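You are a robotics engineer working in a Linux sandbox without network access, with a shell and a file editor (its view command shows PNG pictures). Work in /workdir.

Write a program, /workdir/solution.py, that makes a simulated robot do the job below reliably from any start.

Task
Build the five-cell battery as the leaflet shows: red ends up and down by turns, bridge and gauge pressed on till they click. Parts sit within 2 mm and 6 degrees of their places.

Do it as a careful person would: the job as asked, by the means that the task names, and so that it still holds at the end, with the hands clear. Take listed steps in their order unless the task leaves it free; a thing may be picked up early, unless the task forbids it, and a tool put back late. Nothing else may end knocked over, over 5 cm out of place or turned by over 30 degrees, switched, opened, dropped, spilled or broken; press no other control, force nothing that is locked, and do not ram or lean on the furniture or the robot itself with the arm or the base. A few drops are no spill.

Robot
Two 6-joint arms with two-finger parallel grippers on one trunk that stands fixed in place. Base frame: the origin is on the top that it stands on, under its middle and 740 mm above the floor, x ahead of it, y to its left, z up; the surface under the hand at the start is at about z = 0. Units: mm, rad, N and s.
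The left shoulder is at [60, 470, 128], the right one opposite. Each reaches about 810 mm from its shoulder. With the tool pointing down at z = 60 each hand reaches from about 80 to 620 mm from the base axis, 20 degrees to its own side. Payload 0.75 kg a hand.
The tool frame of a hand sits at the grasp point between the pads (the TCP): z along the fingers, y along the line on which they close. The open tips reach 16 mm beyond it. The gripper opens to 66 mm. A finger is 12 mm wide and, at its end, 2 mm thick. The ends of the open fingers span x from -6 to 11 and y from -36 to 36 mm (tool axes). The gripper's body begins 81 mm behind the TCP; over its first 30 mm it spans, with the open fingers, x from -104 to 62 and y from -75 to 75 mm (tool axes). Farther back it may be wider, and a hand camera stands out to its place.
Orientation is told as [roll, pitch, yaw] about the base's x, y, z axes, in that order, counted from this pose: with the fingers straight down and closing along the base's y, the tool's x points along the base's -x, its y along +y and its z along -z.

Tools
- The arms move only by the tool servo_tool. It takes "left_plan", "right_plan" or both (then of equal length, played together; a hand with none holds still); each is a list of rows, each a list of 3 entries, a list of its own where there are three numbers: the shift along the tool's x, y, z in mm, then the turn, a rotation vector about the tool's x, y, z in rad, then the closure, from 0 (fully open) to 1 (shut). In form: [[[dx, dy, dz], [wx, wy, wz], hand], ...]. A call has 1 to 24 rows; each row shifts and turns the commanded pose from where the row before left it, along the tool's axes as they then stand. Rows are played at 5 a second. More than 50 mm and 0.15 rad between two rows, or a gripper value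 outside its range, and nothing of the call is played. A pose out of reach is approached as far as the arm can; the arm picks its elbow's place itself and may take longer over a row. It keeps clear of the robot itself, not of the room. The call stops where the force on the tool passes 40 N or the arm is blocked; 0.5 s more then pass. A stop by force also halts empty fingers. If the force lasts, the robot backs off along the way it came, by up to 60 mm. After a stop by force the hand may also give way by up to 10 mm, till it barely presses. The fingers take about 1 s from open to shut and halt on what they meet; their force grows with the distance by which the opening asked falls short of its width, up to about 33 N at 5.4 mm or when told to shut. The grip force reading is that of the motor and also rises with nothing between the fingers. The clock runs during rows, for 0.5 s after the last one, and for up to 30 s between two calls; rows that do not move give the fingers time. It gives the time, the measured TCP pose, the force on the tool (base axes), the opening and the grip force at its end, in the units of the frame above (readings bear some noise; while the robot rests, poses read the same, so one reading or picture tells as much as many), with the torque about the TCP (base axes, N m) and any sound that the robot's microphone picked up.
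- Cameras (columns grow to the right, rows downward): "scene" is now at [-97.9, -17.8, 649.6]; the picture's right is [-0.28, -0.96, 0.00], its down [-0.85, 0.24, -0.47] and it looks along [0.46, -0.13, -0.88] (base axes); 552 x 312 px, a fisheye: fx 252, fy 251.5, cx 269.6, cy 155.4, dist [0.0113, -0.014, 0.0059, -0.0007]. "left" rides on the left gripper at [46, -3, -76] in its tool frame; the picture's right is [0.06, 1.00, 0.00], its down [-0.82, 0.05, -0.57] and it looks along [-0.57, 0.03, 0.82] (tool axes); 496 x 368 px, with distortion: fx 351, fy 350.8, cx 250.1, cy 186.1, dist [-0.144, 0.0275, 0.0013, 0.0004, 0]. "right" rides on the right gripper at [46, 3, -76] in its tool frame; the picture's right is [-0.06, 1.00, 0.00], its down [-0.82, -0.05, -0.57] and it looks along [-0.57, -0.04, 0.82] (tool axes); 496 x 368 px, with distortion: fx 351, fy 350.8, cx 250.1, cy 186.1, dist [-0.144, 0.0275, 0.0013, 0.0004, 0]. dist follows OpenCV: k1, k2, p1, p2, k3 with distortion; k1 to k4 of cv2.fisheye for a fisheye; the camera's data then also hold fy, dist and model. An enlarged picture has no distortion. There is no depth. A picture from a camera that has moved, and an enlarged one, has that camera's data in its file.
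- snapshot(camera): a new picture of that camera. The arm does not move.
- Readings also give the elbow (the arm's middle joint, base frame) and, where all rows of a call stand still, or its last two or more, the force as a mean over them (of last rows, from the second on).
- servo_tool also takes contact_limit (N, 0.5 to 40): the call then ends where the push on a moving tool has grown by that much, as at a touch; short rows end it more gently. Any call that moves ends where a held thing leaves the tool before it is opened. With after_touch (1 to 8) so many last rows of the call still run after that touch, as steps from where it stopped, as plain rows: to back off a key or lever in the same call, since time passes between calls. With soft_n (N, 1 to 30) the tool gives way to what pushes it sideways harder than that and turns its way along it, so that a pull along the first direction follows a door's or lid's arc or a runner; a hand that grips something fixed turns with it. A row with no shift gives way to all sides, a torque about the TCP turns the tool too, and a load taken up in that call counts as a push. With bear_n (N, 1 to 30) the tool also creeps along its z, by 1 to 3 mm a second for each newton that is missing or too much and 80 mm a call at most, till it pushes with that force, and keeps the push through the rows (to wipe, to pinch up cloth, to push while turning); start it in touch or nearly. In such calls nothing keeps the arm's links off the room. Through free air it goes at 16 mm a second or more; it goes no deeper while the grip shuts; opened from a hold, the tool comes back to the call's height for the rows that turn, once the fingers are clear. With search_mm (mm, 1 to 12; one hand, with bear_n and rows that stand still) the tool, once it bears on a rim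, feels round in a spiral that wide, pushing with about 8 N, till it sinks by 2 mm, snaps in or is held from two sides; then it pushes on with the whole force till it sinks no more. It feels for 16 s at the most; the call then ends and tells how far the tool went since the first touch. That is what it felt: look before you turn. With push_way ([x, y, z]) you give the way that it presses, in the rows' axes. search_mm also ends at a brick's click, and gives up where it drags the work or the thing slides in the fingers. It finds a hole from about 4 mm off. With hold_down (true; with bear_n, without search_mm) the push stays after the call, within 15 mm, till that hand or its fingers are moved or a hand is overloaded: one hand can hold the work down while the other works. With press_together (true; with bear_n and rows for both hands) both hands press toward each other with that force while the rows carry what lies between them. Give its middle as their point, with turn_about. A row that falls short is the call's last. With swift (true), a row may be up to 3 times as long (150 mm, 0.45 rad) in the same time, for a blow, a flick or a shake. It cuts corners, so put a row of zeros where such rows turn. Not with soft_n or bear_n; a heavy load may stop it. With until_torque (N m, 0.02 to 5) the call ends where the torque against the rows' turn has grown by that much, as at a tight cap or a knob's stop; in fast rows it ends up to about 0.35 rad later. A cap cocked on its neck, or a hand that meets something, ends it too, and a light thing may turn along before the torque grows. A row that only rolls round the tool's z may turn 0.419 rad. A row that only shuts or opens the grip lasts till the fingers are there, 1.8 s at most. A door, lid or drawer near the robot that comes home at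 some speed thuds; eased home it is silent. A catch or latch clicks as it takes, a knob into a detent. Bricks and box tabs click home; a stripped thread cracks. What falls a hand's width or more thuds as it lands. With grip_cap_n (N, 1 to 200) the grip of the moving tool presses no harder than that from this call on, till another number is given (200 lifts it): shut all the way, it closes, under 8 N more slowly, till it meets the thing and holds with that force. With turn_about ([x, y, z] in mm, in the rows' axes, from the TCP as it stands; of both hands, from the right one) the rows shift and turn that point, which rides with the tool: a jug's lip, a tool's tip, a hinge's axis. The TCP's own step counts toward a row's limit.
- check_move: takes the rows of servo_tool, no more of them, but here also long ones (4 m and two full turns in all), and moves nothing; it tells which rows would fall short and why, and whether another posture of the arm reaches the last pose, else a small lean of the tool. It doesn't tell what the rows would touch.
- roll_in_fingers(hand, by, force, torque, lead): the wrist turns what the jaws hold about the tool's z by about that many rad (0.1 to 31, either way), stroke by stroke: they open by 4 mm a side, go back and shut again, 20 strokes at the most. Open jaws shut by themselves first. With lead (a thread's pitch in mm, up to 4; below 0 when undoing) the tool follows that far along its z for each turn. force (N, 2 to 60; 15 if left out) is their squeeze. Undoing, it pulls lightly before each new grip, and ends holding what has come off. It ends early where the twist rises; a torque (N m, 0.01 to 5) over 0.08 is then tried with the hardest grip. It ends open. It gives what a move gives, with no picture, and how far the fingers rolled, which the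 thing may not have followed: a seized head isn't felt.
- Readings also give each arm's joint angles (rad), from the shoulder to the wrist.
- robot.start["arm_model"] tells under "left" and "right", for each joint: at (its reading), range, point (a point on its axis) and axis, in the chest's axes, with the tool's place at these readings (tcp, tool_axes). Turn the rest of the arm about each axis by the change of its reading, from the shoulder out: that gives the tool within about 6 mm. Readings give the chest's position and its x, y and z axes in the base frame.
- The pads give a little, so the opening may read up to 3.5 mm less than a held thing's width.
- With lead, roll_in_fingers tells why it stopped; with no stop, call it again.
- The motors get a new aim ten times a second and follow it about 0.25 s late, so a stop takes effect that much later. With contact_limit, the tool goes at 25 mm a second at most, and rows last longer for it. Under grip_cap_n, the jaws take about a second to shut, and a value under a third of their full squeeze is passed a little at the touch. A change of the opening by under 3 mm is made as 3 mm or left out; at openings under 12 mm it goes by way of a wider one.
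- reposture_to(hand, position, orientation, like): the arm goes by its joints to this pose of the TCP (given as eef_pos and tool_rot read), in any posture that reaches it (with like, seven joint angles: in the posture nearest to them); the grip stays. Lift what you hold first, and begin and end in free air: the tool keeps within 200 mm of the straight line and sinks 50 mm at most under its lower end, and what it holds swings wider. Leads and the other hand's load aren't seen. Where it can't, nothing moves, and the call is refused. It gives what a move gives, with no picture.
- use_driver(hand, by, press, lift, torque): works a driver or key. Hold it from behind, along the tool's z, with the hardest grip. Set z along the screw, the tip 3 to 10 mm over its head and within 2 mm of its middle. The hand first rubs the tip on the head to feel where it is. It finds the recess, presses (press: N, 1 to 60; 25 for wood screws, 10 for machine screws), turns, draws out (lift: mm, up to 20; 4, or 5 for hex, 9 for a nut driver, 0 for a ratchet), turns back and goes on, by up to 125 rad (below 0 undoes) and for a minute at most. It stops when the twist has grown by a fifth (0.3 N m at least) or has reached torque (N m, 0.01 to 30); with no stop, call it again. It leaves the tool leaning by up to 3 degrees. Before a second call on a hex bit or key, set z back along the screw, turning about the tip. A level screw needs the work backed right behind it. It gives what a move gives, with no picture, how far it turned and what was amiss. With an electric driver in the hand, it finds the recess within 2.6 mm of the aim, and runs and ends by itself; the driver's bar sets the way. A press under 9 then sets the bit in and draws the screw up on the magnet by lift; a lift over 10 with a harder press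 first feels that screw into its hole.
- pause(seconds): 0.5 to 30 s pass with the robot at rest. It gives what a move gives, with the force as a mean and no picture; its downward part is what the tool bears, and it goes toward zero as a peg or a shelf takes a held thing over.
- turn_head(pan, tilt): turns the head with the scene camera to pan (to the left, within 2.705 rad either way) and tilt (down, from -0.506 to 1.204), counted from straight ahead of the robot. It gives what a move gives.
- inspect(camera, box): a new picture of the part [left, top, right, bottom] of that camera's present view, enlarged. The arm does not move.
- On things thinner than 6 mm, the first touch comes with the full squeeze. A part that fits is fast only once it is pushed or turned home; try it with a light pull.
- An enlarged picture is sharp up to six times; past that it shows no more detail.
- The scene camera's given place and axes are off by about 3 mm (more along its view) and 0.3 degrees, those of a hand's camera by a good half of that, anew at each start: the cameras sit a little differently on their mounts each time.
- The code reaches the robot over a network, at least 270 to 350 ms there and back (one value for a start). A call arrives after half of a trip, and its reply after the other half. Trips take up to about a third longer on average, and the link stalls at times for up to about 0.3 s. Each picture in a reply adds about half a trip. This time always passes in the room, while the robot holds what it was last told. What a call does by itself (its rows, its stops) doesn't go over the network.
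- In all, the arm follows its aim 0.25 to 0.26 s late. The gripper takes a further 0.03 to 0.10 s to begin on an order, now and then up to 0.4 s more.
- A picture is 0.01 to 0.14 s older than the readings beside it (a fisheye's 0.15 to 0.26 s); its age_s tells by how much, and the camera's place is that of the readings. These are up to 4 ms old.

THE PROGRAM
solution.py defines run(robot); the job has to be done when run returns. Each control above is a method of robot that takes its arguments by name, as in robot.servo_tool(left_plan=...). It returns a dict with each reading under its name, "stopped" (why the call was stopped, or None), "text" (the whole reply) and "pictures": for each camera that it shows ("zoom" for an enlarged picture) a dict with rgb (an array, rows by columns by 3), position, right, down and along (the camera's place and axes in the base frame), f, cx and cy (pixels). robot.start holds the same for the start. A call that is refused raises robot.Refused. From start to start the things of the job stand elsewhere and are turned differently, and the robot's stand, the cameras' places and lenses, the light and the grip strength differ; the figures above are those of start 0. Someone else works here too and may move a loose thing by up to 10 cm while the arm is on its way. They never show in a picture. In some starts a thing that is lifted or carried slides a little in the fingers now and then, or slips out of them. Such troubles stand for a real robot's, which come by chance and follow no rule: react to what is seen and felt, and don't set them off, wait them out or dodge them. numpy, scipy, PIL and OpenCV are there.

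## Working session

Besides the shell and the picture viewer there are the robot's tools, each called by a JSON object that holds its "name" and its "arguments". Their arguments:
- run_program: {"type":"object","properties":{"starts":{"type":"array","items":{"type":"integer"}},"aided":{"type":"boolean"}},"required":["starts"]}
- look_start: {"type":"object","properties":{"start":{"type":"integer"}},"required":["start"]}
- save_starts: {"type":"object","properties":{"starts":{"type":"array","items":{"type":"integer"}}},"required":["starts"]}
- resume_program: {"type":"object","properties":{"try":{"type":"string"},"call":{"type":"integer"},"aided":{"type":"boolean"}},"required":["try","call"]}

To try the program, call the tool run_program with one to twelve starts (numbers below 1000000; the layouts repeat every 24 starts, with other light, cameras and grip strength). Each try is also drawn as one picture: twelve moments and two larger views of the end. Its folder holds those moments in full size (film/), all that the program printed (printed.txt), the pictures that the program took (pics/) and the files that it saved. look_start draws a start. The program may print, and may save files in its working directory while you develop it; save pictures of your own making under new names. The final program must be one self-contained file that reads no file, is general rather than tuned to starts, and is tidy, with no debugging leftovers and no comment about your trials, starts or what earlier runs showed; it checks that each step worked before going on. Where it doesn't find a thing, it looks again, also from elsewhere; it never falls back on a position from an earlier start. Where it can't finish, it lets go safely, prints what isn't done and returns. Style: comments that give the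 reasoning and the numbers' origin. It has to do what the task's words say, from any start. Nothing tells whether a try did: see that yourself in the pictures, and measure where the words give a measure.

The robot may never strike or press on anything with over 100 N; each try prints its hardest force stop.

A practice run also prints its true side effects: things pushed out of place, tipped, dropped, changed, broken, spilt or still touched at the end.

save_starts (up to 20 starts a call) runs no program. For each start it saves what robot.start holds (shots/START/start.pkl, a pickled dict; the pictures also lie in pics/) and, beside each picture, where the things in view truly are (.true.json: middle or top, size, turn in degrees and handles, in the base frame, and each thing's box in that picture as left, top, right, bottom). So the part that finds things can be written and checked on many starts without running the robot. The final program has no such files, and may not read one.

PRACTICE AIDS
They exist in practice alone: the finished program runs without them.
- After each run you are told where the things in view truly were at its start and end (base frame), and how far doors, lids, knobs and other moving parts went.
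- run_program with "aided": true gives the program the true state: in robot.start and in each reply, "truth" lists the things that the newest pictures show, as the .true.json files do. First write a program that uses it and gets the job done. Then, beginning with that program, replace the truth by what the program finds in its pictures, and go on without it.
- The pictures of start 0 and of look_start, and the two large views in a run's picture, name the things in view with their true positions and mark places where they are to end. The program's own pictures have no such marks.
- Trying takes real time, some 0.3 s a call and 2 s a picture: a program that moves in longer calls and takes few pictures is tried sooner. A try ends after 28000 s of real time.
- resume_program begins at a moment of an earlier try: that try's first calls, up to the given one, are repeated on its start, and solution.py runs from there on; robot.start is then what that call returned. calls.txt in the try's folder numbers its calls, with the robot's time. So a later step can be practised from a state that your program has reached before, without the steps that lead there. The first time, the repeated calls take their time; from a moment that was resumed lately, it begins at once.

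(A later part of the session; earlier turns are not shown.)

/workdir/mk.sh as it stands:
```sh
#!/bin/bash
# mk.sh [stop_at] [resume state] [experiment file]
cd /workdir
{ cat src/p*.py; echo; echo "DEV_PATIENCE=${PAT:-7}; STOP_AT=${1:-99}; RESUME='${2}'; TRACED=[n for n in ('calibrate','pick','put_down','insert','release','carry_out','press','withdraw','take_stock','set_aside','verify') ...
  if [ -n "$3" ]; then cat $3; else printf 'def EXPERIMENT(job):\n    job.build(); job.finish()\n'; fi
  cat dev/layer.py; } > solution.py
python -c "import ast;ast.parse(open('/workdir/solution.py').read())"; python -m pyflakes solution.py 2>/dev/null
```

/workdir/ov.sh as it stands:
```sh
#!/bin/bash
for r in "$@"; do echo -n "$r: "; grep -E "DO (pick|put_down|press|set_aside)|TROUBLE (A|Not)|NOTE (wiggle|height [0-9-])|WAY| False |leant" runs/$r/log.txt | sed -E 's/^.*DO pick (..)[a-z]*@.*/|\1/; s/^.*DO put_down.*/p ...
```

```bash
cd /workdir; grep -v "follow" runs/047_start76/log.txt | grep -E "DO|card|TROUBLE" | cut -c1-170 | head -30
```

```text
0s c38 DO withdraw
82s c41 DO take_stock
82s c53   #11 head card False m0.64 q0.52 n65 moved [-13.8 -16.5  13.4] [-7.9 -6.4  9.4] sig [3.5 3.7 2.3]
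82s c55   #13 head card False m0.15 q0.29 n4 moved [3.  5.4 7.4] [ 0.4  0.1 -0.2] sig [1.6 1.8 2. ]
82s c57   #14 head card True m0.81 q0.77 n1 moved [-0.8 -1.   0.5] [-2.8  1.6  0.1] sig [20.2 20.2  4.4]
82s c57 DO carry_out the card
82s c57 DO pick card@[ 235. -363.   26.] up[ 0.04 -0.04  1.  ] cost 3.5 skew 0 w1.6 at [ 0.  0. 10.] dir [ 0.  0. -1.]
99s c59   #15 hand card True m0.87 q0.90 n1 moved [ 0.5  0.3 -1.8] [ 0.3 -1.4 -0.2] sig [3.7 4.1 2.4]
101s c61   #16 hand card True m0.81 q0.77 n1 moved [ 0.6 -0.4 -1. ] [-1.7 -0.3  0. ] sig [0.8 0.5 1.7]
109s c65 DO insert the card @[ 361. -176.   25.] up[ 0. -0.  1.]
120s c68   #18 head card True m0.93 q0.96 n1 moved [ -1.5  -4.1 -11.7] [ 0.  -0.5 -0.6] sig [4.1 2.8 3.9]
120s c69   #20 hand card True m0.94 q0.89 n1 moved [-0.5  0.1  0.1] [-0.   0.2 -0.1] sig [1.  0.9 1.9]
124s c72   #22 head card True m0.92 q0.96 n1 moved [-0.7 -1.3 -2.2] [-0.6  0.4 -0.2] sig [1.  1.3 2. ]
124s c73   #24 hand card True m0.95 q0.91 n1 moved [-0.2  0.1  0.8] [0.1 0.  0.2] sig [0.6 0.3 1.5]
151s c90 DO release
156s c93 DO verify the card card@[ 362. -174.   25.] up[-0. -0.  1.]
156s c94   #26 head card True m0.92 q0.92 n1 moved [-2.3 -5.2 -7.5] [ 0.2 -0.1  0.1] sig [1.9 2.  2.3]
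156s c95   #28 hand card True m0.88 q0.85 n1 moved [ 0.3 -0.5 -0.2] [-1.  -0.1  0.5] sig [0.9 1.  1.6]
156s c95 DO carry_out a cell, red end up, in socket 1
156s c95 DO pick cell@[330. -12.  38.] up[0.01 0.01 1.  ] cost 3.5 skew 0 w18 at [-0.  0. 16.] dir [-0.  0. -1.]
170s c102 DO insert a cell, red end up, in socket 1 @[ 346. -227.   39.] up[ 0. -0.  1.]
211s c129 DO release
216s c132 DO verify a cell, red end up, in socket 1 cell@[ 348. -226.   37.] up[-0. -0.  1.]
```

```bash
cd /workdir; rm -rf bak/src_i; cp -r src bak/src_i; sed -e 's/^SEED, COUNT = .*/SEED, COUNT = 7, 3/' -e 's/^MENU = .*/MENU = [(2, "drop"), (5, "drop"), (6, "drop"), (7, "drop"), (8, "drop"), (3, "shift")]/' tmp/inject.py > tmp/inject2.py; PAT=14 ./mk.sh 99 "" tmp/inject2.py
```

```text
(no output)
```

{"name": "run_program", "arguments": {"starts": [0,2,5,7,9,10,13,14,16,18,21,23]}}

```text
start 0: the program ran to its end; ended at 846 s after 558 calls; force stops 0; side effects: none; picture: runs/048_start0/film.png
truly, at the start (base frame, mm): cell holder middle [273.0, -145.0, 39.0], turned -166.0 degrees; green protection card middle [220.0, -411.0, 25.0], turned -75.0 degrees; purple lithium cell middle [262.0, 10.0, 39.0], turned -90.0 degrees; purple lithium cell middle [262.0, 60.0, 39.0], turned -90.0 degrees; purple lithium cell middle [318.0, -15.0, 39.0], turned -90.0 degrees; purple lithium cell middle [318.0, 35.0, 39.0], turned -90.0 degrees; purple lithium cell middle [157.0, -45.0, 9.0], turned -171.0 degrees; orange cell spacer middle [290.0, -433.0, 11.0], turned -75.0 degrees; orange contact bridge middle [361.0, -400.0, 18.0], turned 88.0 degrees; charge gauge module middle [212.0, -490.0, 13.0], turned -4.0 degrees; pack parts board middle [295.0, -432.0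, 10.0], turned -75.0 degrees; blue workshop t-shirt middle [328.0, 307.0, 44.0], its own corners (two of the hem, then the upper outer ends) [[422.0, 316.0, 4.0], [318.0, 288.0, 2.0], [409.0, 436.0, 12.0], [397.0, 248.0, 1.0]], the middle of its top edge [218.0, 340.0, 4.0], 12% lying open; battery leaflet middle [542.0, -226.0, 133.0], turned -89.0 degrees; lamp test box middle [485.0, 735.0, 48.0], turned -90.0 degrees; yellow test lead middle [305.0, 739.0, 3.0]; blue test lead middle [230.0, 739.0, 3.0]
truly, at the end (base frame, mm): cell holder middle [275.0, -143.0, 39.0], turned -165.0 degrees; green protection card middle [269.0, -121.0, 25.0], turned -165.0 degrees; orange cell spacer middle [277.0, -151.0, 53.0], turned 15.0 degrees; orange contact bridge middle [277.0, -151.0, 83.0], turned -165.0 degrees; charge gauge module middle [277.0, -151.0, 94.0], turned 15.0 degrees; pack parts board middle [293.0, -432.0, 10.0], turned -75.0 degrees; blue workshop t-shirt middle [328.0, 307.0, 44.0], its own corners (two of the hem, then the upper outer ends) [[422.0, 316.0, 4.0], [318.0, 288.0, 2.0], [409.0, 436.0, 12.0], [397.0, 248.0, 1.0]], the middle of its top edge [218.0, 340.0, 4.0], 12% lying open; lamp test box middle [485.0, 735.0, 48.0], turned -90.0 degrees; yellow test lead middle [305.0, 739.0, 3.0]; battery leaflet middle [542.0, -226.0, 133.0], turned -89.0 degrees; blue test lead middle [230.0, 739.0, 3.0]; yellow banana plug middle [325.0, 840.0, 6.0], turned -1.0 degrees
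214s A setback: the part has left the fingers.
315s A setback: the holder is not where it was.
474s A setback: the part has left the fingers.
846s The battery is built; bridge and gauge have clicked.

start 2: the program ran to its end; ended at 871 s after 538 calls; force stops 0; side effects: none; picture: runs/048_start2/film.png
truly, at the start (base frame, mm): cell holder middle [317.0, -192.0, 39.0], turned 171.0 degrees; green protection card middle [233.0, -365.0, 25.0], turned -90.0 degrees; purple lithium cell middle [139.0, 2.0, 9.0], turned 5.0 degrees; purple lithium cell middle [266.0, 65.0, 39.0], turned -94.0 degrees; purple lithium cell middle [320.0, -51.0, 15.0], turned 59.0 degrees; purple lithium cell middle [321.0, 37.0, 39.0], turned -94.0 degrees; purple lithium cell middle [263.0, -60.0, 15.0], turned 87.0 degrees; orange cell spacer middle [295.0, -405.0, 11.0], turned -90.0 degrees; orange contact bridge middle [389.0, -360.0, 17.0], turned -78.0 degrees; charge gauge module middle [194.0, -497.0, 9.0], turned -100.0 degrees; blue workshop t-shirt middle [328.0, 308.0, 44.0], its own corners (two of the hem, then the upper outer ends) [[422.0, 316.0, 4.0], [318.0, 288.0, 2.0], [408.0, 436.0, 12.0], [397.0, 248.0, 1.0]], the middle of its top edge [217.0, 340.0, 4.0], 12% lying open; pack parts board middle [300.0, -405.0, 10.0], turned -90.0 degrees; lamp test box middle [485.0, 735.0, 48.0], turned -90.0 degrees; yellow test lead middle [305.0, 739.0, 3.0]; blue test lead middle [230.0, 739.0, 3.0]
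truly, at the end (base frame, mm): cell holder middle [320.0, -190.0, 39.0], turned 172.0 degrees; orange cell spacer middle [319.0, -198.0, 53.0], turned 172.0 degrees; orange contact bridge middle [319.0, -198.0, 83.0], turned 172.0 degrees; charge gauge module middle [319.0, -198.0, 94.0], turned 172.0 degrees; blue workshop t-shirt middle [328.0, 308.0, 44.0], its own corners (two of the hem, then the upper outer ends) [[422.0, 316.0, 4.0], [318.0, 288.0, 2.0], [408.0, 436.0, 12.0], [397.0, 248.0, 1.0]], the middle of its top edge [217.0, 340.0, 4.0], 12% lying open; pack parts board middle [298.0, -405.0, 10.0], turned -89.0 degrees; lamp test box middle [485.0, 735.0, 48.0], turned -90.0 degrees; yellow test lead middle [305.0, 739.0, 3.0]; blue test lead middle [230.0, 739.0, 3.0]; yellow banana plug middle [325.0, 840.0, 6.0], turned -1.0 degrees; yellow banana plug middle [285.0, 840.0, 6.0], turned -2.0 degrees; blue banana plug middle [250.0, 840.0, 6.0], turned -176.0 degrees
262s A setback: the part has left the fingers.
592s A setback: the part has left the fingers.
743s A setback: the part has left the fingers.
870s The battery is built; bridge and gauge have clicked.

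start 5: the program ran to its end; ended at 849 s after 517 calls; force stops 0; side effects: none; picture: runs/048_start5/film.png
truly, at the start (base frame, mm): cell holder middle [335.0, -146.0, 39.0], turned -8.0 degrees; green protection card middle [233.0, -365.0, 25.0], turned -90.0 degrees; purple lithium cell middle [231.0, 6.0, 15.0], turned 170.0 degrees; purple lithium cell middle [262.0, 60.0, 39.0], turned -90.0 degrees; purple lithium cell middle [336.0, -55.0, 15.0], turned 163.0 degrees; purple lithium cell middle [318.0, 35.0, 39.0], turned -90.0 degrees; purple lithium cell middle [262.0, -40.0, 39.0], turned -90.0 degrees; orange cell spacer middle [295.0, -405.0, 11.0], turned -90.0 degrees; orange contact bridge middle [358.0, -405.0, 18.0], turned -90.0 degrees; charge gauge module middle [195.0, -458.0, 9.0], turned -97.0 degrees; cell rack board middle [290.0, 10.0, 11.0], turned -90.0 degrees; battery leaflet middle [546.0, -289.0, 133.0], turned -91.0 degrees; pack parts board middle [300.0, -405.0, 10.0], turned -90.0 degrees; blue workshop t-shirt middle [328.0, 308.0, 44.0], its own corners (two of the hem, then the upper outer ends) [[422.0, 316.0, 4.0], [318.0, 288.0, 2.0], [408.0, 436.0, 12.0], [397.0, 248.0, 1.0]], the middle of its top edge [217.0, 340.0, 4.0], 12% lying open
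truly, at the end (base frame, mm): cell holder middle [337.0, -144.0, 39.0], turned -7.0 degrees; green protection card middle [334.0, -167.0, 25.0], turned -7.0 degrees; purple lithium cell middle [315.0, -133.0, 39.0], turned -171.0 degrees; purple lithium cell middle [386.0, -142.0, 39.0], turned 160.0 degrees; purple lithium cell middle [362.0, -139.0, 39.0], turned -172.0 degrees; purple lithium cell middle [290.0, -131.0, 39.0], turned -157.0 degrees; orange cell spacer middle [338.0, -136.0, 53.0], turned 173.0 degrees; orange contact bridge middle [338.0, -136.0, 83.0], turned -7.0 degrees; charge gauge module middle [338.0, -136.0, 94.0], turned -7.0 degrees; blue workshop t-shirt middle [328.0, 308.0, 44.0], its own corners (two of the hem, then the upper outer ends) [[422.0, 316.0, 4.0], [318.0, 288.0, 2.0], [408.0, 436.0, 12.0], [397.0, 248.0, 1.0]], the middle of its top edge [217.0, 340.0, 4.0], 12% lying open; pack parts board middle [296.0, -405.0, 10.0], turned -89.0 degrees; battery leaflet middle [546.0, -289.0, 133.0], turned -91.0 degrees; yellow test lead middle [305.0, 739.0, 3.0]; lamp test box middle [485.0, 735.0, 48.0], turned -90.0 degrees; blue test lead middle [230.0, 739.0, 3.0]
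208s A setback: the part has left the fingers.
319s A setback: the holder is not where it was.
569s A setback: the part has left the fingers.
848s The battery is built; bridge and gauge have clicked.

start 7: the program ran to its end; ended at 785 s after 499 calls; force stops 0; side effects: none; picture: runs/048_start7/film.png
truly, at the start (base frame, mm): cell holder middle [272.0, -172.0, 39.0], turned -145.0 degrees; green protection card middle [234.0, -366.0, 25.0], turned -92.0 degrees; purple lithium cell middle [258.0, 10.0, 39.0], turned -90.0 degrees; purple lithium cell middle [258.0, 60.0, 39.0], turned -90.0 degrees; purple lithium cell middle [314.0, -15.0, 39.0], turned -90.0 degrees; purple lithium cell middle [314.0, 35.0, 39.0], turned -90.0 degrees; purple lithium cell middle [258.0, -40.0, 39.0], turned -90.0 degrees; orange cell spacer middle [295.0, -407.0, 11.0], turned -92.0 degrees; orange contact bridge middle [358.0, -409.0, 18.0], turned -92.0 degrees; charge gauge module middle [204.0, -507.0, 12.0], turned 101.0 degrees; cell rack board middle [286.0, 10.0, 11.0], turned -90.0 degrees; battery leaflet middle [544.0, -115.0, 133.0], turned -100.0 degrees; pack parts board middle [300.0, -408.0, 10.0], turned -92.0 degrees; blue workshop t-shirt middle [328.0, 307.0, 44.0], its own corners (two of the hem, then the upper outer ends) [[422.0, 316.0, 4.0], [318.0, 288.0, 2.0], [409.0, 436.0, 12.0], [397.0, 248.0, 1.0]], the middle of its top edge [218.0, 340.0, 4.0], 12% lying open
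truly, at the end (base frame, mm): cell holder middle [274.0, -172.0, 39.0], turned -145.0 degrees; green protection card middle [261.0, -153.0, 25.0], turned -145.0 degrees; purple lithium cell middle [239.0, -206.0, 39.0], turned -113.0 degrees; purple lithium cell middle [298.0, -165.0, 39.0], turned -131.0 degrees; purple lithium cell middle [278.0, -179.0, 39.0], turned -99.0 degrees; purple lithium cell middle [258.0, -193.0, 39.0], turned -131.0 degrees; purple lithium cell middle [318.0, -151.0, 39.0], turned -114.0 degrees; orange cell spacer middle [278.0, -178.0, 53.0], turned -145.0 degrees; orange contact bridge middle [278.0, -179.0, 83.0], turned -145.0 degrees; charge gauge module middle [278.0, -179.0, 94.0], turned 35.0 degrees; blue workshop t-shirt middle [328.0, 307.0, 44.0], its own corners (two of the hem, then the upper outer ends) [[422.0, 316.0, 4.0], [318.0, 288.0, 2.0], [409.0, 436.0, 12.0], [397.0, 248.0, 1.0]], the middle of its top edge [218.0, 340.0, 4.0], 12% lying open; pack parts board middle [299.0, -407.0, 10.0], turned -92.0 degrees; yellow test lead middle [305.0, 739.0, 3.0]; lamp test box middle [485.0, 735.0, 48.0], turned -90.0 degrees; blue test lead middle [230.0, 739.0, 3.0]
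279s A setback: the holder is not where it was.
541s A setback: the part has left the fingers.
619s A setback: the gauge is not where it was.
658s A setback: the part has left the fingers.
785s The battery is built; bridge and gauge have clicked.

start 9: the program ran to its end; ended at 1476 s after 883 calls; force stops 0; side effects: none; picture: runs/048_start9/film.png
truly, at the start (base frame, mm): cell holder middle [282.0, -190.0, 39.0], turned -91.0 degrees; green protection card middle [223.0, -351.0, 25.0], turned -88.0 degrees; purple lithium cell middle [258.0, 10.0, 39.0], turned -92.0 degrees; purple lithium cell middle [259.0, 60.0, 39.0], turned -92.0 degrees; purple lithium cell middle [313.0, -17.0, 39.0], turned -92.0 degrees; purple lithium cell middle [315.0, 33.0, 39.0], turned -92.0 degrees; purple lithium cell middle [256.0, -40.0, 39.0], turned -92.0 degrees; orange cell spacer middle [287.0, -389.0, 11.0], turned -88.0 degrees; orange contact bridge middle [350.0, -386.0, 18.0], turned -88.0 degrees; charge gauge module middle [225.0, -508.0, 9.0], turned -167.0 degrees; blue workshop t-shirt middle [328.0, 307.0, 44.0], its own corners (two of the hem, then the upper outer ends) [[422.0, 316.0, 4.0], [318.0, 288.0, 2.0], [409.0, 436.0, 12.0], [397.0, 248.0, 1.0]], the middle of its top edge [218.0, 340.0, 4.0], 12% lying open; lamp test box middle [485.0, 735.0, 48.0], turned -90.0 degrees; yellow test lead middle [305.0, 739.0, 3.0]; pack parts board middle [292.0, -388.0, 10.0], turned -88.0 degrees; battery leaflet middle [545.0, -284.0, 133.0], turned -101.0 degrees; blue test lead middle [230.0, 739.0, 3.0]
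truly, at the end (base frame, mm): cell holder middle [284.0, -188.0, 39.0], turned -90.0 degrees; green protection card middle [261.0, -188.0, 25.0], turned -90.0 degrees; orange cell spacer middle [292.0, -187.0, 53.0], turned -90.0 degrees; orange contact bridge middle [292.0, -188.0, 83.0], turned -90.0 degrees; charge gauge module middle [139.0, -125.0, 9.0], turned -61.0 degrees; blue workshop t-shirt middle [328.0, 307.0, 44.0], its own corners (two of the hem, then the upper outer ends) [[422.0, 316.0, 4.0], [318.0, 288.0, 2.0], [409.0, 436.0, 12.0], [397.0, 248.0, 1.0]], the middle of its top edge [218.0, 340.0, 4.0], 12% lying open; pack parts board middle [289.0, -389.0, 10.0], turned -88.0 degrees; lamp test box middle [485.0, 735.0, 48.0], turned -90.0 degrees; yellow test lead middle [305.0, 739.0, 3.0]; blue test lead middle [230.0, 739.0, 3.0]; battery leaflet middle [567.0, -263.0, 133.0], turned -98.0 degrees; yellow banana plug middle [325.0, 840.0, 6.0], turned -1.0 degrees; yellow banana plug middle [285.0, 840.0, 6.0], turned -2.0 degrees; blue banana plug middle [250.0, 840.0, 6.0], turned -176.0 degrees
214s A setback: the holder is not where it was.
360s A setback: the part has left the fingers.
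559s A setback: the part has left the fingers.
594s A setback: the bridge is not where it was.
629s A setback: the part has left the fingers.
758s A setback: the gauge is not where it was.
820s A setback: the gauge is not where it was.
885s A setback: the gauge is not where it was.
963s A setback: the gauge is not where it was.
1046s A setback: the gauge is not where it was.
1131s A setback: the gauge is not where it was.
1277s A setback: the gauge is not where it was.
1416s A setback: the gauge is not where it was.
1463s A setback: the gauge is not where it was.
1476s Not in place: the gauge.

start 10: the program ran to its end; ended at 977 s after 765 calls; force stops 0; side effects: none; picture: runs/048_start10/film.png
truly, at the start (base frame, mm): cell holder middle [282.0, -215.0, 39.0], turned 165.0 degrees; green protection card middle [228.0, -362.0, 25.0], turned -94.0 degrees; purple lithium cell middle [173.0, 51.0, 9.0], turned -41.0 degrees; purple lithium cell middle [262.0, 60.0, 39.0], turned -90.0 degrees; purple lithium cell middle [325.0, -44.0, 15.0], turned 96.0 degrees; purple lithium cell middle [318.0, 35.0, 39.0], turned -90.0 degrees; purple lithium cell middle [259.0, -105.0, 9.0], turned -93.0 degrees; orange cell spacer middle [286.0, -407.0, 11.0], turned -94.0 degrees; orange contact bridge middle [368.0, -476.0, 18.0], turned -71.0 degrees; charge gauge module middle [224.0, -452.0, 15.0], turned -94.0 degrees; pack parts board middle [291.0, -407.0, 10.0], turned -94.0 degrees; blue workshop t-shirt middle [328.0, 308.0, 44.0], its own corners (two of the hem, then the upper outer ends) [[422.0, 316.0, 4.0], [318.0, 288.0, 2.0], [408.0, 436.0, 12.0], [397.0, 248.0, 1.0]], the middle of its top edge [217.0, 340.0, 4.0], 12%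 lying open; battery leaflet middle [502.0, -153.0, 133.0], turned -90.0 degrees; lamp test box middle [485.0, 735.0, 48.0], turned -90.0 degrees; yellow test lead middle [305.0, 739.0, 3.0]; blue test lead middle [230.0, 739.0, 3.0]
truly, at the end (base frame, mm): cell holder middle [224.0, -176.0, 39.0], turned 174.0 degrees; orange cell spacer middle [223.0, -184.0, 53.0], turned 174.0 degrees; orange contact bridge middle [223.0, -184.0, 83.0], turned 174.0 degrees; charge gauge module middle [223.0, -184.0, 94.0], turned -6.0 degrees; pack parts board middle [291.0, -406.0, 10.0], turned -94.0 degrees; blue workshop t-shirt middle [328.0, 308.0, 44.0], its own corners (two of the hem, then the upper outer ends) [[422.0, 316.0, 4.0], [318.0, 288.0, 2.0], [408.0, 436.0, 12.0], [397.0, 248.0, 1.0]], the middle of its top edge [217.0, 340.0, 4.0], 12% lying open; lamp test box middle [485.0, 735.0, 48.0], turned -90.0 degrees; yellow test lead middle [305.0, 739.0, 3.0]; battery leaflet middle [502.0, -153.0, 133.0], turned -90.0 degrees; blue test lead middle [230.0, 739.0, 3.0]
82s A setback: the holder is not where it was.
698s A setback: the part has left the fingers.
806s A setback: the part has left the fingers.
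907s A setback: the part has left the fingers.
977s The battery is built; bridge and gauge have clicked.

start 13: the program ran to its end; ended at 862 s after 514 calls; force stops 0; side effects: none; picture: runs/048_start13/film.png
truly, at the start (base frame, mm): cell holder middle [292.0, -199.0, 39.0], turned -6.0 degrees; green protection card middle [222.0, -360.0, 25.0], turned -88.0 degrees; purple lithium cell middle [229.0, -6.0, 15.0], turned 5.0 degrees; purple lithium cell middle [261.0, 49.0, 39.0], turned -87.0 degrees; purple lithium cell middle [320.0, -23.0, 39.0], turned -87.0 degrees; purple lithium cell middle [318.0, 27.0, 39.0], turned -87.0 degrees; purple lithium cell middle [244.0, -75.0, 15.0], turned -146.0 degrees; orange cell spacer middle [285.0, -399.0, 11.0], turned -88.0 degrees; orange contact bridge middle [348.0, -397.0, 18.0], turned -88.0 degrees; charge gauge module middle [227.0, -470.0, 15.0], turned -114.0 degrees; cell rack board middle [291.0, 0.0, 11.0], turned -87.0 degrees; pack parts board middle [290.0, -399.0, 10.0], turned -88.0 degrees; battery leaflet middle [546.0, -163.0, 133.0], turned -83.0 degrees; blue workshop t-shirt middle [328.0, 307.0, 44.0], its own corners (two of the hem, then the upper outer ends) [[422.0, 316.0, 4.0], [318.0, 288.0, 2.0], [409.0, 436.0, 12.0], [397.0, 248.0, 1.0]], the middle of its top edge [218.0, 340.0, 4.0], 12% lying open
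truly, at the end (base frame, mm): cell holder middle [295.0, -200.0, 39.0], turned -7.0 degrees; green protection card middle [292.0, -223.0, 25.0], turned -7.0 degrees; purple lithium cell middle [272.0, -189.0, 39.0], turned -50.0 degrees; purple lithium cell middle [249.0, -186.0, 39.0], turned -154.0 degrees; purple lithium cell middle [320.0, -195.0, 39.0], turned 140.0 degrees; purple lithium cell middle [296.0, -192.0, 39.0], turned -68.0 degrees; orange cell spacer middle [296.0, -192.0, 53.0], turned 173.0 degrees; orange contact bridge middle [296.0, -192.0, 83.0], turned -7.0 degrees; charge gauge module middle [296.0, -192.0, 94.0], turned -7.0 degrees; blue workshop t-shirt middle [328.0, 307.0, 44.0], its own corners (two of the hem, then the upper outer ends) [[422.0, 316.0, 4.0], [318.0, 288.0, 2.0], [409.0, 436.0, 12.0], [397.0, 248.0, 1.0]], the middle of its top edge [218.0, 340.0, 4.0], 12% lying open; pack parts board middle [287.0, -398.0, 10.0], turned -89.0 degrees; yellow test lead middle [305.0, 739.0, 3.0]; lamp test box middle [485.0, 735.0, 48.0], turned -90.0 degrees; blue test lead middle [230.0, 739.0, 3.0]; battery leaflet middle [546.0, -163.0, 133.0], turned -83.0 degrees
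320s A setback: the holder is not where it was.
529s A setback: the part has left the fingers.
676s A setback: the part has left the fingers.
862s The battery is built; bridge and gauge have clicked.

start 14: the program ran to its end; ended at 1255 s after 856 calls; force stops 0; side effects: none; picture: runs/048_start14/film.png
truly, at the start (base frame, mm): cell holder middle [281.0, -182.0, 39.0], turned 66.0 degrees; green protection card middle [221.0, -351.0, 25.0], turned -86.0 degrees; purple lithium cell middle [295.0, -32.0, 15.0], turned 7.0 degrees; purple lithium cell middle [262.0, 60.0, 39.0], turned -90.0 degrees; purple lithium cell middle [347.0, -100.0, 9.0], turned 88.0 degrees; purple lithium cell middle [318.0, 35.0, 39.0], turned -90.0 degrees; purple lithium cell middle [229.0, -50.0, 15.0], turned 2.0 degrees; orange cell spacer middle [286.0, -387.0, 11.0], turned -86.0 degrees; orange contact bridge middle [349.0, -382.0, 18.0], turned -86.0 degrees; charge gauge module middle [233.0, -474.0, 15.0], turned -29.0 degrees; pack parts board middle [291.0, -386.0, 10.0], turned -86.0 degrees; blue workshop t-shirt middle [328.0, 307.0, 44.0], its own corners (two of the hem, then the upper outer ends) [[422.0, 316.0, 4.0], [318.0, 288.0, 2.0], [409.0, 436.0, 12.0], [397.0, 248.0, 1.0]], the middle of its top edge [218.0, 340.0, 4.0], 12% lying open; lamp test box middle [485.0, 735.0, 48.0], turned -90.0 degrees; yellow test lead middle [305.0, 739.0, 3.0]; blue test lead middle [230.0, 739.0, 3.0]; battery leaflet middle [546.0, -91.0, 133.0], turned -104.0 degrees
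truly, at the end (base frame, mm): cell holder middle [282.0, -181.0, 39.0], turned 66.0 degrees; green protection card middle [302.0, -190.0, 25.0], turned 66.0 degrees; purple lithium cell middle [294.0, -133.0, 39.0], turned -105.0 degrees; purple lithium cell middle [265.0, -199.0, 39.0], turned -100.0 degrees; purple lithium cell middle [275.0, -177.0, 39.0], turned -155.0 degrees; purple lithium cell middle [117.0, 359.0, 9.0], turned -48.0 degrees; purple lithium cell middle [255.0, -222.0, 39.0], turned 85.0 degrees; orange cell spacer middle [282.0, -387.0, 11.0], turned -86.0 degrees; orange contact bridge middle [345.0, -382.0, 18.0], turned -86.0 degrees; charge gauge module middle [231.0, -474.0, 15.0], turned -29.0 degrees; blue workshop t-shirt middle [328.0, 307.0, 44.0], its own corners (two of the hem, then the upper outer ends) [[422.0, 316.0, 4.0], [318.0, 288.0, 2.0], [409.0, 436.0, 12.0], [397.0, 248.0, 1.0]], the middle of its top edge [218.0, 340.0, 4.0], 12% lying open; pack parts board middle [286.0, -387.0, 10.0], turned -85.0 degrees; lamp test box middle [485.0, 735.0, 48.0], turned -90.0 degrees; yellow test lead middle [305.0, 739.0, 3.0]; blue test lead middle [230.0, 739.0, 3.0]; yellow banana plug middle [325.0, 840.0, 6.0], turned -1.0 degrees
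277s A setback: the part has left the fingers.
612s A setback: the part has left the fingers.
664s A setback: the cell cannot be found.
715s A setback: the cell cannot be found.
784s A setback: the cell cannot be found.
830s A setback: the cell cannot be found.
879s A setback: the cell cannot be found.
928s A setback: the cell cannot be found.
996s A setback: the cell cannot be found.
1044s A setback: the cell cannot be found.
1090s A setback: the cell cannot be found.
1136s A setback: the cell cannot be found.
1207s A setback: the cell cannot be found.
1253s A setback: the cell cannot be found.
1255s Not in place: a cell, red end down, in socket 4; the spacer; the bridge; the gauge.

start 16: the program ran to its end; ended at 875 s after 597 calls; force stops 0; side effects: none; picture: runs/048_start16/film.png
truly, at the start (base frame, mm): cell holder middle [321.0, -201.0, 39.0], turned 148.0 degrees; green protection card middle [224.0, -365.0, 25.0], turned -86.0 degrees; purple lithium cell middle [231.0, 0.0, 15.0], turned -2.0 degrees; purple lithium cell middle [262.0, 60.0, 39.0], turned -90.0 degrees; purple lithium cell middle [327.0, -46.0, 15.0], turned 84.0 degrees; purple lithium cell middle [318.0, 35.0, 39.0], turned -90.0 degrees; purple lithium cell middle [262.0, -40.0, 39.0], turned -90.0 degrees; orange cell spacer middle [288.0, -400.0, 11.0], turned -86.0 degrees; orange contact bridge middle [351.0, -396.0, 18.0], turned -86.0 degrees; charge gauge module middle [212.0, -443.0, 15.0], turned -121.0 degrees; blue workshop t-shirt middle [328.0, 308.0, 44.0], its own corners (two of the hem, then the upper outer ends) [[422.0, 316.0, 4.0], [318.0, 288.0, 2.0], [408.0, 436.0, 12.0], [397.0, 248.0, 1.0]], the middle of its top edge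 [217.0, 340.0, 4.0], 12% lying open; lamp test box middle [485.0, 735.0, 48.0], turned -90.0 degrees; pack parts board middle [293.0, -400.0, 10.0], turned -86.0 degrees; yellow test lead middle [305.0, 739.0, 3.0]; blue test lead middle [230.0, 739.0, 3.0]; battery leaflet middle [538.0, -225.0, 133.0], turned -92.0 degrees
truly, at the end (base frame, mm): cell holder middle [320.0, -200.0, 39.0], turned 147.0 degrees; green protection card middle [332.0, -180.0, 25.0], turned 147.0 degrees; purple lithium cell middle [357.0, -232.0, 39.0], turned 162.0 degrees; orange cell spacer middle [316.0, -206.0, 53.0], turned 147.0 degrees; orange contact bridge middle [316.0, -206.0, 83.0], turned 147.0 degrees; charge gauge module middle [316.0, -206.0, 94.0], turned -33.0 degrees; blue workshop t-shirt middle [328.0, 308.0, 44.0], its own corners (two of the hem, then the upper outer ends) [[422.0, 316.0, 4.0], [318.0, 288.0, 2.0], [408.0, 436.0, 12.0], [397.0, 248.0, 1.0]], the middle of its top edge [217.0, 340.0, 4.0], 12% lying open; pack parts board middle [293.0, -400.0, 10.0], turned -86.0 degrees; lamp test box middle [485.0, 735.0, 48.0], turned -90.0 degrees; yellow test lead middle [305.0, 739.0, 3.0]; blue test lead middle [230.0, 739.0, 3.0]; battery leaflet middle [538.0, -225.0, 133.0], turned -92.0 degrees; yellow banana plug middle [325.0, 840.0, 6.0], turned -1.0 degrees; yellow banana plug middle [285.0, 840.0, 6.0], turned -2.0 degrees; blue banana plug middle [250.0, 840.0, 6.0], turned -176.0 degrees
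466s A setback: the part has left the fingers.
629s A setback: the part has left the fingers.
735s A setback: the part has left the fingers.
875s The battery is built; bridge and gauge have clicked.

start 18: the program ran to its end; ended at 969 s after 735 calls; force stops 0; side effects: none; picture: runs/048_start18/film.png
truly, at the start (base frame, mm): cell holder middle [271.0, -164.0, 39.0], turned -11.0 degrees; green protection card middle [233.0, -365.0, 25.0], turned -90.0 degrees; purple lithium cell middle [265.0, 4.0, 39.0], turned -91.0 degrees; purple lithium cell middle [267.0, 54.0, 39.0], turned -91.0 degrees; purple lithium cell middle [339.0, -57.0, 15.0], turned 73.0 degrees; purple lithium cell middle [322.0, 28.0, 39.0], turned -91.0 degrees; purple lithium cell middle [289.0, -62.0, 15.0], turned 178.0 degrees; orange cell spacer middle [295.0, -405.0, 11.0], turned -90.0 degrees; orange contact bridge middle [358.0, -405.0, 18.0], turned -90.0 degrees; charge gauge module middle [243.0, -509.0, 13.0], turned 139.0 degrees; pack parts board middle [300.0, -405.0, 10.0], turned -90.0 degrees; blue workshop t-shirt middle [328.0, 308.0, 44.0], its own corners (two of the hem, then the upper outer ends) [[422.0, 316.0, 4.0], [318.0, 288.0, 2.0], [408.0, 436.0, 12.0], [397.0, 248.0, 1.0]], the middle of its top edge [217.0, 340.0, 4.0], 12% lying open; battery leaflet middle [530.0, -284.0, 133.0], turned -90.0 degrees; lamp test box middle [485.0, 735.0, 48.0], turned -90.0 degrees; yellow test lead middle [305.0, 739.0, 3.0]; blue test lead middle [230.0, 739.0, 3.0]
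truly, at the end (base frame, mm): cell holder middle [273.0, -163.0, 39.0], turned -11.0 degrees; green protection card middle [269.0, -186.0, 25.0], turned -11.0 degrees; orange contact bridge middle [275.0, -156.0, 83.0], turned -11.0 degrees; charge gauge module middle [275.0, -156.0, 94.0], turned 169.0 degrees; pack parts board middle [297.0, -405.0, 10.0], turned -90.0 degrees; blue workshop t-shirt middle [328.0, 308.0, 44.0], its own corners (two of the hem, then the upper outer ends) [[422.0, 316.0, 4.0], [318.0, 288.0, 2.0], [408.0, 436.0, 12.0], [397.0, 248.0, 1.0]], the middle of its top edge [217.0, 340.0, 4.0], 12% lying open; battery leaflet middle [530.0, -284.0, 133.0], turned -90.0 degrees; lamp test box middle [485.0, 735.0, 48.0], turned -90.0 degrees; yellow test lead middle [305.0, 739.0, 3.0]; blue test lead middle [230.0, 739.0, 3.0]
230s A setback: the part has left the fingers.
413s A setback: the holder is not where it was.
618s A setback: the part has left the fingers.
969s The battery is built; bridge and gauge have clicked.

start 21: the program ran to its end; ended at 858 s after 563 calls; force stops 0; side effects: none; picture: runs/048_start21/film.png
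truly, at the start (base frame, mm): cell holder middle [320.0, -189.0, 39.0], turned -97.0 degrees; green protection card middle [220.0, -356.0, 25.0], turned -88.0 degrees; purple lithium cell middle [272.0, 0.0, 39.0], turned -92.0 degrees; purple lithium cell middle [274.0, 50.0, 39.0], turned -92.0 degrees; purple lithium cell middle [327.0, -27.0, 39.0], turned -92.0 degrees; purple lithium cell middle [329.0, 23.0, 39.0], turned -92.0 degrees; purple lithium cell middle [294.0, -75.0, 15.0], turned 106.0 degrees; orange cell spacer middle [284.0, -394.0, 11.0], turned -88.0 degrees; orange contact bridge middle [346.0, -391.0, 18.0], turned -88.0 degrees; charge gauge module middle [221.0, -465.0, 15.0], turned 154.0 degrees; cell rack board middle [300.0, -1.0, 11.0], turned -92.0 degrees; pack parts board middle [289.0, -393.0, 10.0], turned -88.0 degrees; blue workshop t-shirt middle [328.0, 308.0, 44.0], its own corners (two of the hem, then the upper outer ends) [[422.0, 316.0, 4.0], [318.0, 288.0, 2.0], [408.0, 436.0, 12.0], [397.0, 248.0, 1.0]], the middle of its top edge [217.0, 340.0, 4.0], 12% lying open; battery leaflet middle [544.0, -208.0, 133.0], turned -79.0 degrees
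truly, at the end (base frame, mm): cell holder middle [323.0, -189.0, 39.0], turned -97.0 degrees; green protection card middle [300.0, -187.0, 25.0], turned -97.0 degrees; purple lithium cell middle [331.0, -190.0, 39.0], turned -111.0 degrees; purple lithium cell middle [334.0, -166.0, 39.0], turned -84.0 degrees; purple lithium cell middle [337.0, -142.0, 39.0], turned -68.0 degrees; purple lithium cell middle [328.0, -214.0, 39.0], turned 6.0 degrees; purple lithium cell middle [325.0, -237.0, 39.0], turned 118.0 degrees; orange cell spacer middle [331.0, -190.0, 53.0], turned -97.0 degrees; orange contact bridge middle [331.0, -190.0, 83.0], turned -97.0 degrees; charge gauge module middle [331.0, -190.0, 94.0], turned -97.0 degrees; blue workshop t-shirt middle [328.0, 308.0, 44.0], its own corners (two of the hem, then the upper outer ends) [[422.0, 316.0, 4.0], [318.0, 288.0, 2.0], [408.0, 436.0, 12.0], [397.0, 248.0, 1.0]], the middle of its top edge [217.0, 340.0, 4.0], 12% lying open; pack parts board middle [290.0, -393.0, 10.0], turned -88.0 degrees; yellow test lead middle [305.0, 739.0, 3.0]; lamp test box middle [485.0, 735.0, 48.0], turned -90.0 degrees; battery leaflet middle [544.0, -208.0, 133.0], turned -79.0 degrees; blue test lead middle [230.0, 739.0, 3.0]
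216s A setback: the part has left the fingers.
521s A setback: the part has left the fingers.
791s A setback: the part has left the fingers.
858s The battery is built; bridge and gauge have clicked.

start 23: the program ran to its end; ended at 902 s after 526 calls; force stops 0; side effects: none; picture: runs/048_start23/film.png
truly, at the start (base frame, mm): cell holder middle [303.0, -166.0, 39.0], turned -12.0 degrees; green protection card middle [226.0, -348.0, 25.0], turned -97.0 degrees; purple lithium cell middle [149.0, 40.0, 9.0], turned 171.0 degrees; purple lithium cell middle [262.0, 60.0, 39.0], turned -90.0 degrees; purple lithium cell middle [318.0, -15.0, 39.0], turned -90.0 degrees; purple lithium cell middle [318.0, 35.0, 39.0], turned -90.0 degrees; purple lithium cell middle [262.0, -40.0, 39.0], turned -90.0 degrees; orange cell spacer middle [283.0, -396.0, 11.0], turned -97.0 degrees; orange contact bridge middle [371.0, -468.0, 16.0], turned -101.0 degrees; charge gauge module middle [214.0, -481.0, 15.0], turned -113.0 degrees; cell rack board middle [290.0, 10.0, 11.0], turned -90.0 degrees; pack parts board middle [288.0, -397.0, 10.0], turned -97.0 degrees; blue workshop t-shirt middle [328.0, 307.0, 44.0], its own corners (two of the hem, then the upper outer ends) [[422.0, 316.0, 4.0], [318.0, 288.0, 2.0], [409.0, 436.0, 12.0], [397.0, 248.0, 1.0]], the middle of its top edge [218.0, 340.0, 4.0], 12% lying open; battery leaflet middle [544.0, -219.0, 133.0], turned -92.0 degrees
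truly, at the end (base frame, mm): cell holder middle [307.0, -165.0, 39.0], turned -12.0 degrees; green protection card middle [302.0, -187.0, 25.0], turned -12.0 degrees; purple lithium cell middle [285.0, -152.0, 39.0], turned -177.0 degrees; purple lithium cell middle [309.0, -157.0, 39.0], turned -101.0 degrees; purple lithium cell middle [332.0, -162.0, 39.0], turned 26.0 degrees; purple lithium cell middle [262.0, -147.0, 39.0], turned -177.0 degrees; orange cell spacer middle [309.0, -157.0, 53.0], turned 168.0 degrees; orange contact bridge middle [309.0, -157.0, 83.0], turned -12.0 degrees; charge gauge module middle [309.0, -157.0, 94.0], turned 168.0 degrees; blue workshop t-shirt middle [328.0, 307.0, 44.0], its own corners (two of the hem, then the upper outer ends) [[422.0, 316.0, 4.0], [318.0, 288.0, 2.0], [409.0, 436.0, 12.0], [397.0, 248.0, 1.0]], the middle of its top edge [218.0, 340.0, 4.0], 12% lying open; pack parts board middle [285.0, -397.0, 10.0], turned -97.0 degrees; battery leaflet middle [544.0, -219.0, 133.0], turned -92.0 degrees; yellow test lead middle [305.0, 739.0, 3.0]; lamp test box middle [485.0, 735.0, 48.0], turned -90.0 degrees; blue test lead middle [230.0, 739.0, 3.0]
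269s A setback: the holder is not where it was.
470s A setback: the part has left the fingers.
754s A setback: the part has left the fingers.
902s The battery is built; bridge and gauge have clicked.
```

```bash
cd /workdir; ./ov.sh $(cd runs; ls -d 048*)
```

```text
048_start0: 1s TROUBLE Not a trouble, faults: {2: 'drop', 5: 'drop', 3: 'shift'} |ca 1.8 |ce -0.1 |ce 211s TROUBLE A drop injected cell [ 267. -152. 91.] 214s : the part has left the fingers. 223s #60 head cell False m0.03 |ce -0.4 |ce 315s TROUBLE A belief shift injected [-17. -33.] 315s : the holder is not where it was. 324s #83 head holder False m0.39 0.7 |ce 0.8 |ce 470s TROUBLE A drop injected cell [ 247. -123. 131.] 474s : the part has left the fingers. 479s #139 head cell False m0.19 |ce pd |ce pd |ce 0.6 |sp 0.3 |br 0.5 |ga -0.2 
048_start10: 2s TROUBLE Not a trouble, faults: {6: 'drop', 8: 'drop', 7: 'drop'} |ca 82s #21 head holder False m0.29 82s #23 hand holder False m0.25 82s : the holder is not where it was. 92s #28 head holder False m0.33 1.8 |ce 0.4 |ce pd |ce 0.6 |ce pd |ce 0.1 |ce 0.8 |ce 0.1 |sp 694s TROUBLE A drop injected spacer [ 229. -183. 110.] 698s : the part has left the fingers. 706s #163 head spacer False m0.13 |sp 0.3 |br 803s TROUBLE A drop injected bridge [ 232. -185. 113.] 806s : the part has left the fingers. 815s #202 head bridge False m0.32 |br 1.1 |ga 904s TROUBLE A drop injected gauge [ 273. -291. 103.] 907s : the part has left the fingers. 915s #224 head gauge False m0.21 |ga 1.7 
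048_start13: 4s TROUBLE Not a trouble, faults: {5: 'drop', 6: 'drop', 3: 'shift'} |ca 17.5 3.4 |ce 2.3 |ce 0.3 |ce pd 320s TROUBLE A belief shift injected [-62. 17.] 320s : the holder is not where it was. 331s #76 head holder False m0.25 pd |ce -0.9 |ce 2.8 |ce 526s TROUBLE A drop injected cell [ 313. -162. 111.] 529s : the part has left the fingers. 534s #137 head cell False m0.32 |ce pd |ce 2.2 |sp 673s TROUBLE A drop injected spacer [ 286. -192. 110.] 676s : the part has left the fingers. 685s #179 head spacer False m0.12 |sp 0.1 |br 0.2 |ga 0.5 
048_start14: 1s TROUBLE Not a trouble, faults: {2: 'drop', 6: 'drop', 5: 'drop'} |ca -0.9 |ce pd |ce 0.3 |ce 274s TROUBLE A drop injected cell [ 266. -174. 120.] 277s : the part has left the fingers. 284s #65 head cell False m0.02 |ce pd |ce 0.5 |ce pd |ce -0.4 |ce 0.3 |ce 608s TROUBLE A drop injected cell [283. -65. 124.] 612s : the part has left the fingers. 617s #144 head cell False m0.03 664s : the cell cannot be found. 666s #156 head cell False m0.03 715s : the cell cannot be found. 718s #168 head cell False m0.03 784s : the cell cannot be found. 786s #201 head cell False m0.03 830s : the cell cannot be found. 833s #213 head cell False m0.02 879s : the cell cannot be found. 882s #225 head cell False m0.02 928s : the cell cannot be found. 930s #237 head cell False m0.03 996s : the cell cannot be found. 998s #270 head cell False m0.03 1044s : the cell cannot be found. 1047s #282 head cell False m0.02 1090s : the cell cannot be found. 1093s #294 head cell False m0.01 1136s : the cell cannot be found. 1139s #306 head cell False m0.03 1207s : the cell cannot be found. 1210s #339 head cell False m0.02 1253s : the cell cannot be found. 1255s TROUBLE Not in place: a cell, red end down, in socket 4; the spacer; the bridge; the gauge.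 
048_start16: 1s TROUBLE Not a trouble, faults: {6: 'drop', 7: 'drop', 5: 'drop'} |ca 0.3 |ce 0.4 |ce 0.3 |ce pd |ce -0.1 |ce -0.0 |ce 463s TROUBLE A drop injected cell [ 293. -195. 120.] 466s : the part has left the fingers. 471s #119 head cell False m0.48 |ce pd |ce 0.8 |sp 626s TROUBLE A drop injected spacer [ 255. -323. 99.] 629s : the part has left the fingers. 637s #161 head spacer False m0.22 |sp 0.9 |br 732s TROUBLE A drop injected bridge [ 270. -359. 79.] 735s : the part has left the fingers. 742s #200 head bridge False m0.47 |br 1.3 |ga 1.0 
048_start18: 1s TROUBLE Not a trouble, faults: {5: 'drop', 2: 'drop', 3: 'shift'} |ca -0.7 |ce 0.9 |ce pd 227s TROUBLE A drop injected cell [143. -50. 54.] 230s : the part has left the fingers. 239s #60 head cell False m0.15 |ce pd |ce 0.0 |ce pd 413s TROUBLE A belief shift injected [-15. -49.] 413s : the holder is not where it was. 427s #88 head holder False m0.33 pd |ce -1.5 |ce 0.6 |ce 615s TROUBLE A drop injected cell [ 256. -164. 133.] 618s : the part has left the fingers. 623s #149 head cell False m0.51 |ce pd |ce pd |ce 0.5 |sp 0.1 |br 1.1 |ga 3.6 
048_start2: 1s TROUBLE Not a trouble, faults: {8: 'drop', 2: 'drop', 6: 'drop'} |ca 3.1 |ce pd |ce 0.9 |ce 258s TROUBLE A drop injected cell [ 236. -212. 119.] 262s : the part has left the fingers. 270s #65 head cell False m0.08 |ce 0.2 |ce pd |ce -0.8 |ce 1.2 |ce 1.2 |sp 589s TROUBLE A drop injected spacer [ 310. -211. 113.] 592s : the part has left the fingers. 600s #161 head spacer False m0.15 |sp 0.9 |br 1.7 |ga pd 740s TROUBLE A drop injected gauge [ 254. -271. 150.] 743s : the part has left the fingers. 748s #207 head gauge False m0.23 |ga pd |ga 0.1 
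048_start21: 4s TROUBLE Not a trouble, faults: {2: 'drop', 5: 'drop', 8: 'drop'} |ca 1.9 |ce 0.9 |ce 212s TROUBLE A drop injected cell [ 327. -185. 98.] 216s : the part has left the fingers. 224s #60 head cell False m0.01 |ce -0.3 |ce pd |ce 0.3 |ce 1.1 |ce 518s TROUBLE A drop injected cell [ 322. -210. 122.] 521s : the part has left the fingers. 527s #134 head cell False m0.01 |ce pd |ce 1.3 |sp 1.4 |br 0.8 |ga 788s TROUBLE A drop injected gauge [ 320. -346. 106.] 791s : the part has left the fingers. 798s #207 head gauge False m0.24 |ga 1.1 
048_start23: 4s TROUBLE Not a trouble, faults: {5: 'drop', 3: 'shift', 8: 'drop'} |ca 1.1 |ce 1.2 |ce 0.7 |ce pd 269s TROUBLE A belief shift injected [-21. 5.] 269s : the holder is not where it was. 282s #68 head holder False m0.38 pd |ce -0.9 |ce 0.4 |ce 466s TROUBLE A drop injected cell [296. -90. 135.] 470s : the part has left the fingers. 475s #129 head cell False m0.54 |ce pd |ce 1.2 |sp 0.1 665s #173 head cell False m0.49 |br 1.1 |ga 751s TROUBLE A drop injected gauge [ 325. -344. 109.] 754s : the part has left the fingers. 762s #202 head gauge False m0.26 |ga pd |ga pd |ga 1.2 
048_start5: 4s TROUBLE Not a trouble, faults: {3: 'shift', 6: 'drop', 2: 'drop'} |ca 0.5 |ce 0.8 |ce 205s TROUBLE A drop injected cell [ 293. -249. 137.] 208s : the part has left the fingers. 213s #60 head cell False m0.19 |ce -0.4 |ce pd 319s TROUBLE A belief shift injected [40. 79.] 319s : the holder is not where it was. 330s #83 head holder False m0.14 pd |ce -1.0 |ce 1.2 |ce 0.3 |sp 566s TROUBLE A drop injected spacer [ 346. -297. 85.] 569s : the part has left the fingers. 577s #166 head spacer False m0.23 |sp 1.1 |br 0.8 |ga pd |ga pd |ga 0.3 
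048_start7: 4s TROUBLE Not a trouble, faults: {8: 'drop', 7: 'drop', 3: 'shift'} |ca 2.7 |ce 20.8 -0.0 |ce 0.9 |ce 279s TROUBLE A belief shift injected [-52. 43.] 279s : the holder is not where it was. 288s #76 head holder False m0.16 1.3 |ce 0.3 |ce 0.3 |sp 1.0 |br 538s TROUBLE A drop injected bridge [ 277. -185. 115.] 541s : the part has left the fingers. 550s #178 head bridge False m0.18 |br 0.6 |ga 619s #194 hand gauge False m0.51 619s : the gauge is not where it was. |ga 654s TROUBLE A drop injected gauge [ 295. -216. 130.] 658s : the part has left the fingers. 665s #207 head gauge False m0.25 |ga 2.6 
048_start9: 1s TROUBLE Not a trouble, faults: {3: 'shift', 5: 'drop', 7: 'drop'} |ca -0.4 |ce -0.6 |ce -0.2 |ce 214s TROUBLE A belief shift injected [-27. 53.] 214s : the holder is not where it was. 222s #68 head holder False m0.31 -0.4 |ce -0.5 |ce 357s TROUBLE A drop injected cell [ 289. -214. 121.] 360s : the part has left the fingers. 366s #124 head cell False m0.05 |ce pd 391s WAY tried 18 gaps [18 25 25 25 25 25 25 25 25 25 25 25 25 25 25 21] |ce -0.0 |sp 0.2 |br 556s TROUBLE A drop injected bridge [ 293. -191. 115.] 559s : the part has left the fingers. 568s #190 head bridge False m0.39 |br 594s #192 hand bridge False m0.40 594s : the bridge is not where it was. |br 629s : the part has left the fingers. 639s #219 head bridge False m0.30 |br 0.3 |ga pd 758s #266 hand gauge False m0.87 758s : the gauge is not where it was. |ga pd |ga 820s #278 hand gauge False m0.57 820s : the gauge is not where it was. 846s #284 head gauge False m0.69 846s #285 head gauge False m0.31 |ga 885s #287 hand gauge False m0.38 885s : the gauge is not where it was. 908s #293 head gauge False m0.22 908s #294 head gauge False m0.37 |ga 963s #326 hand gauge False m0.44 963s : the gauge is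 not where it was. 979s #331 head gauge False m0.41 |ga 1046s #333 hand gauge False m0.40 1046s : the gauge is not where it was. 1072s #338 head gauge False m0.41 |ga 1131s #340 hand gauge False m0.42 1131s : the gauge is not where it was. 1158s #345 head gauge False m0.41 |ga 1256s WAY tried 33 gaps [25 25 25 25 25 25 25 25 25 25 25 25 25 25 25] 1277s #347 hand gauge False m0.44 1277s : the gauge is not where it was. 1300s #352 head gauge False m0.39 |ga 1416s #385 hand gauge False m0.34 1416s : the gauge is not where it was. 1426s #390 head gauge False m0.43 |ga 1463s #392 hand gauge False m0.54 1463s : the gauge is not where it was. 1476s TROUBLE Not in place: the gauge. 
```

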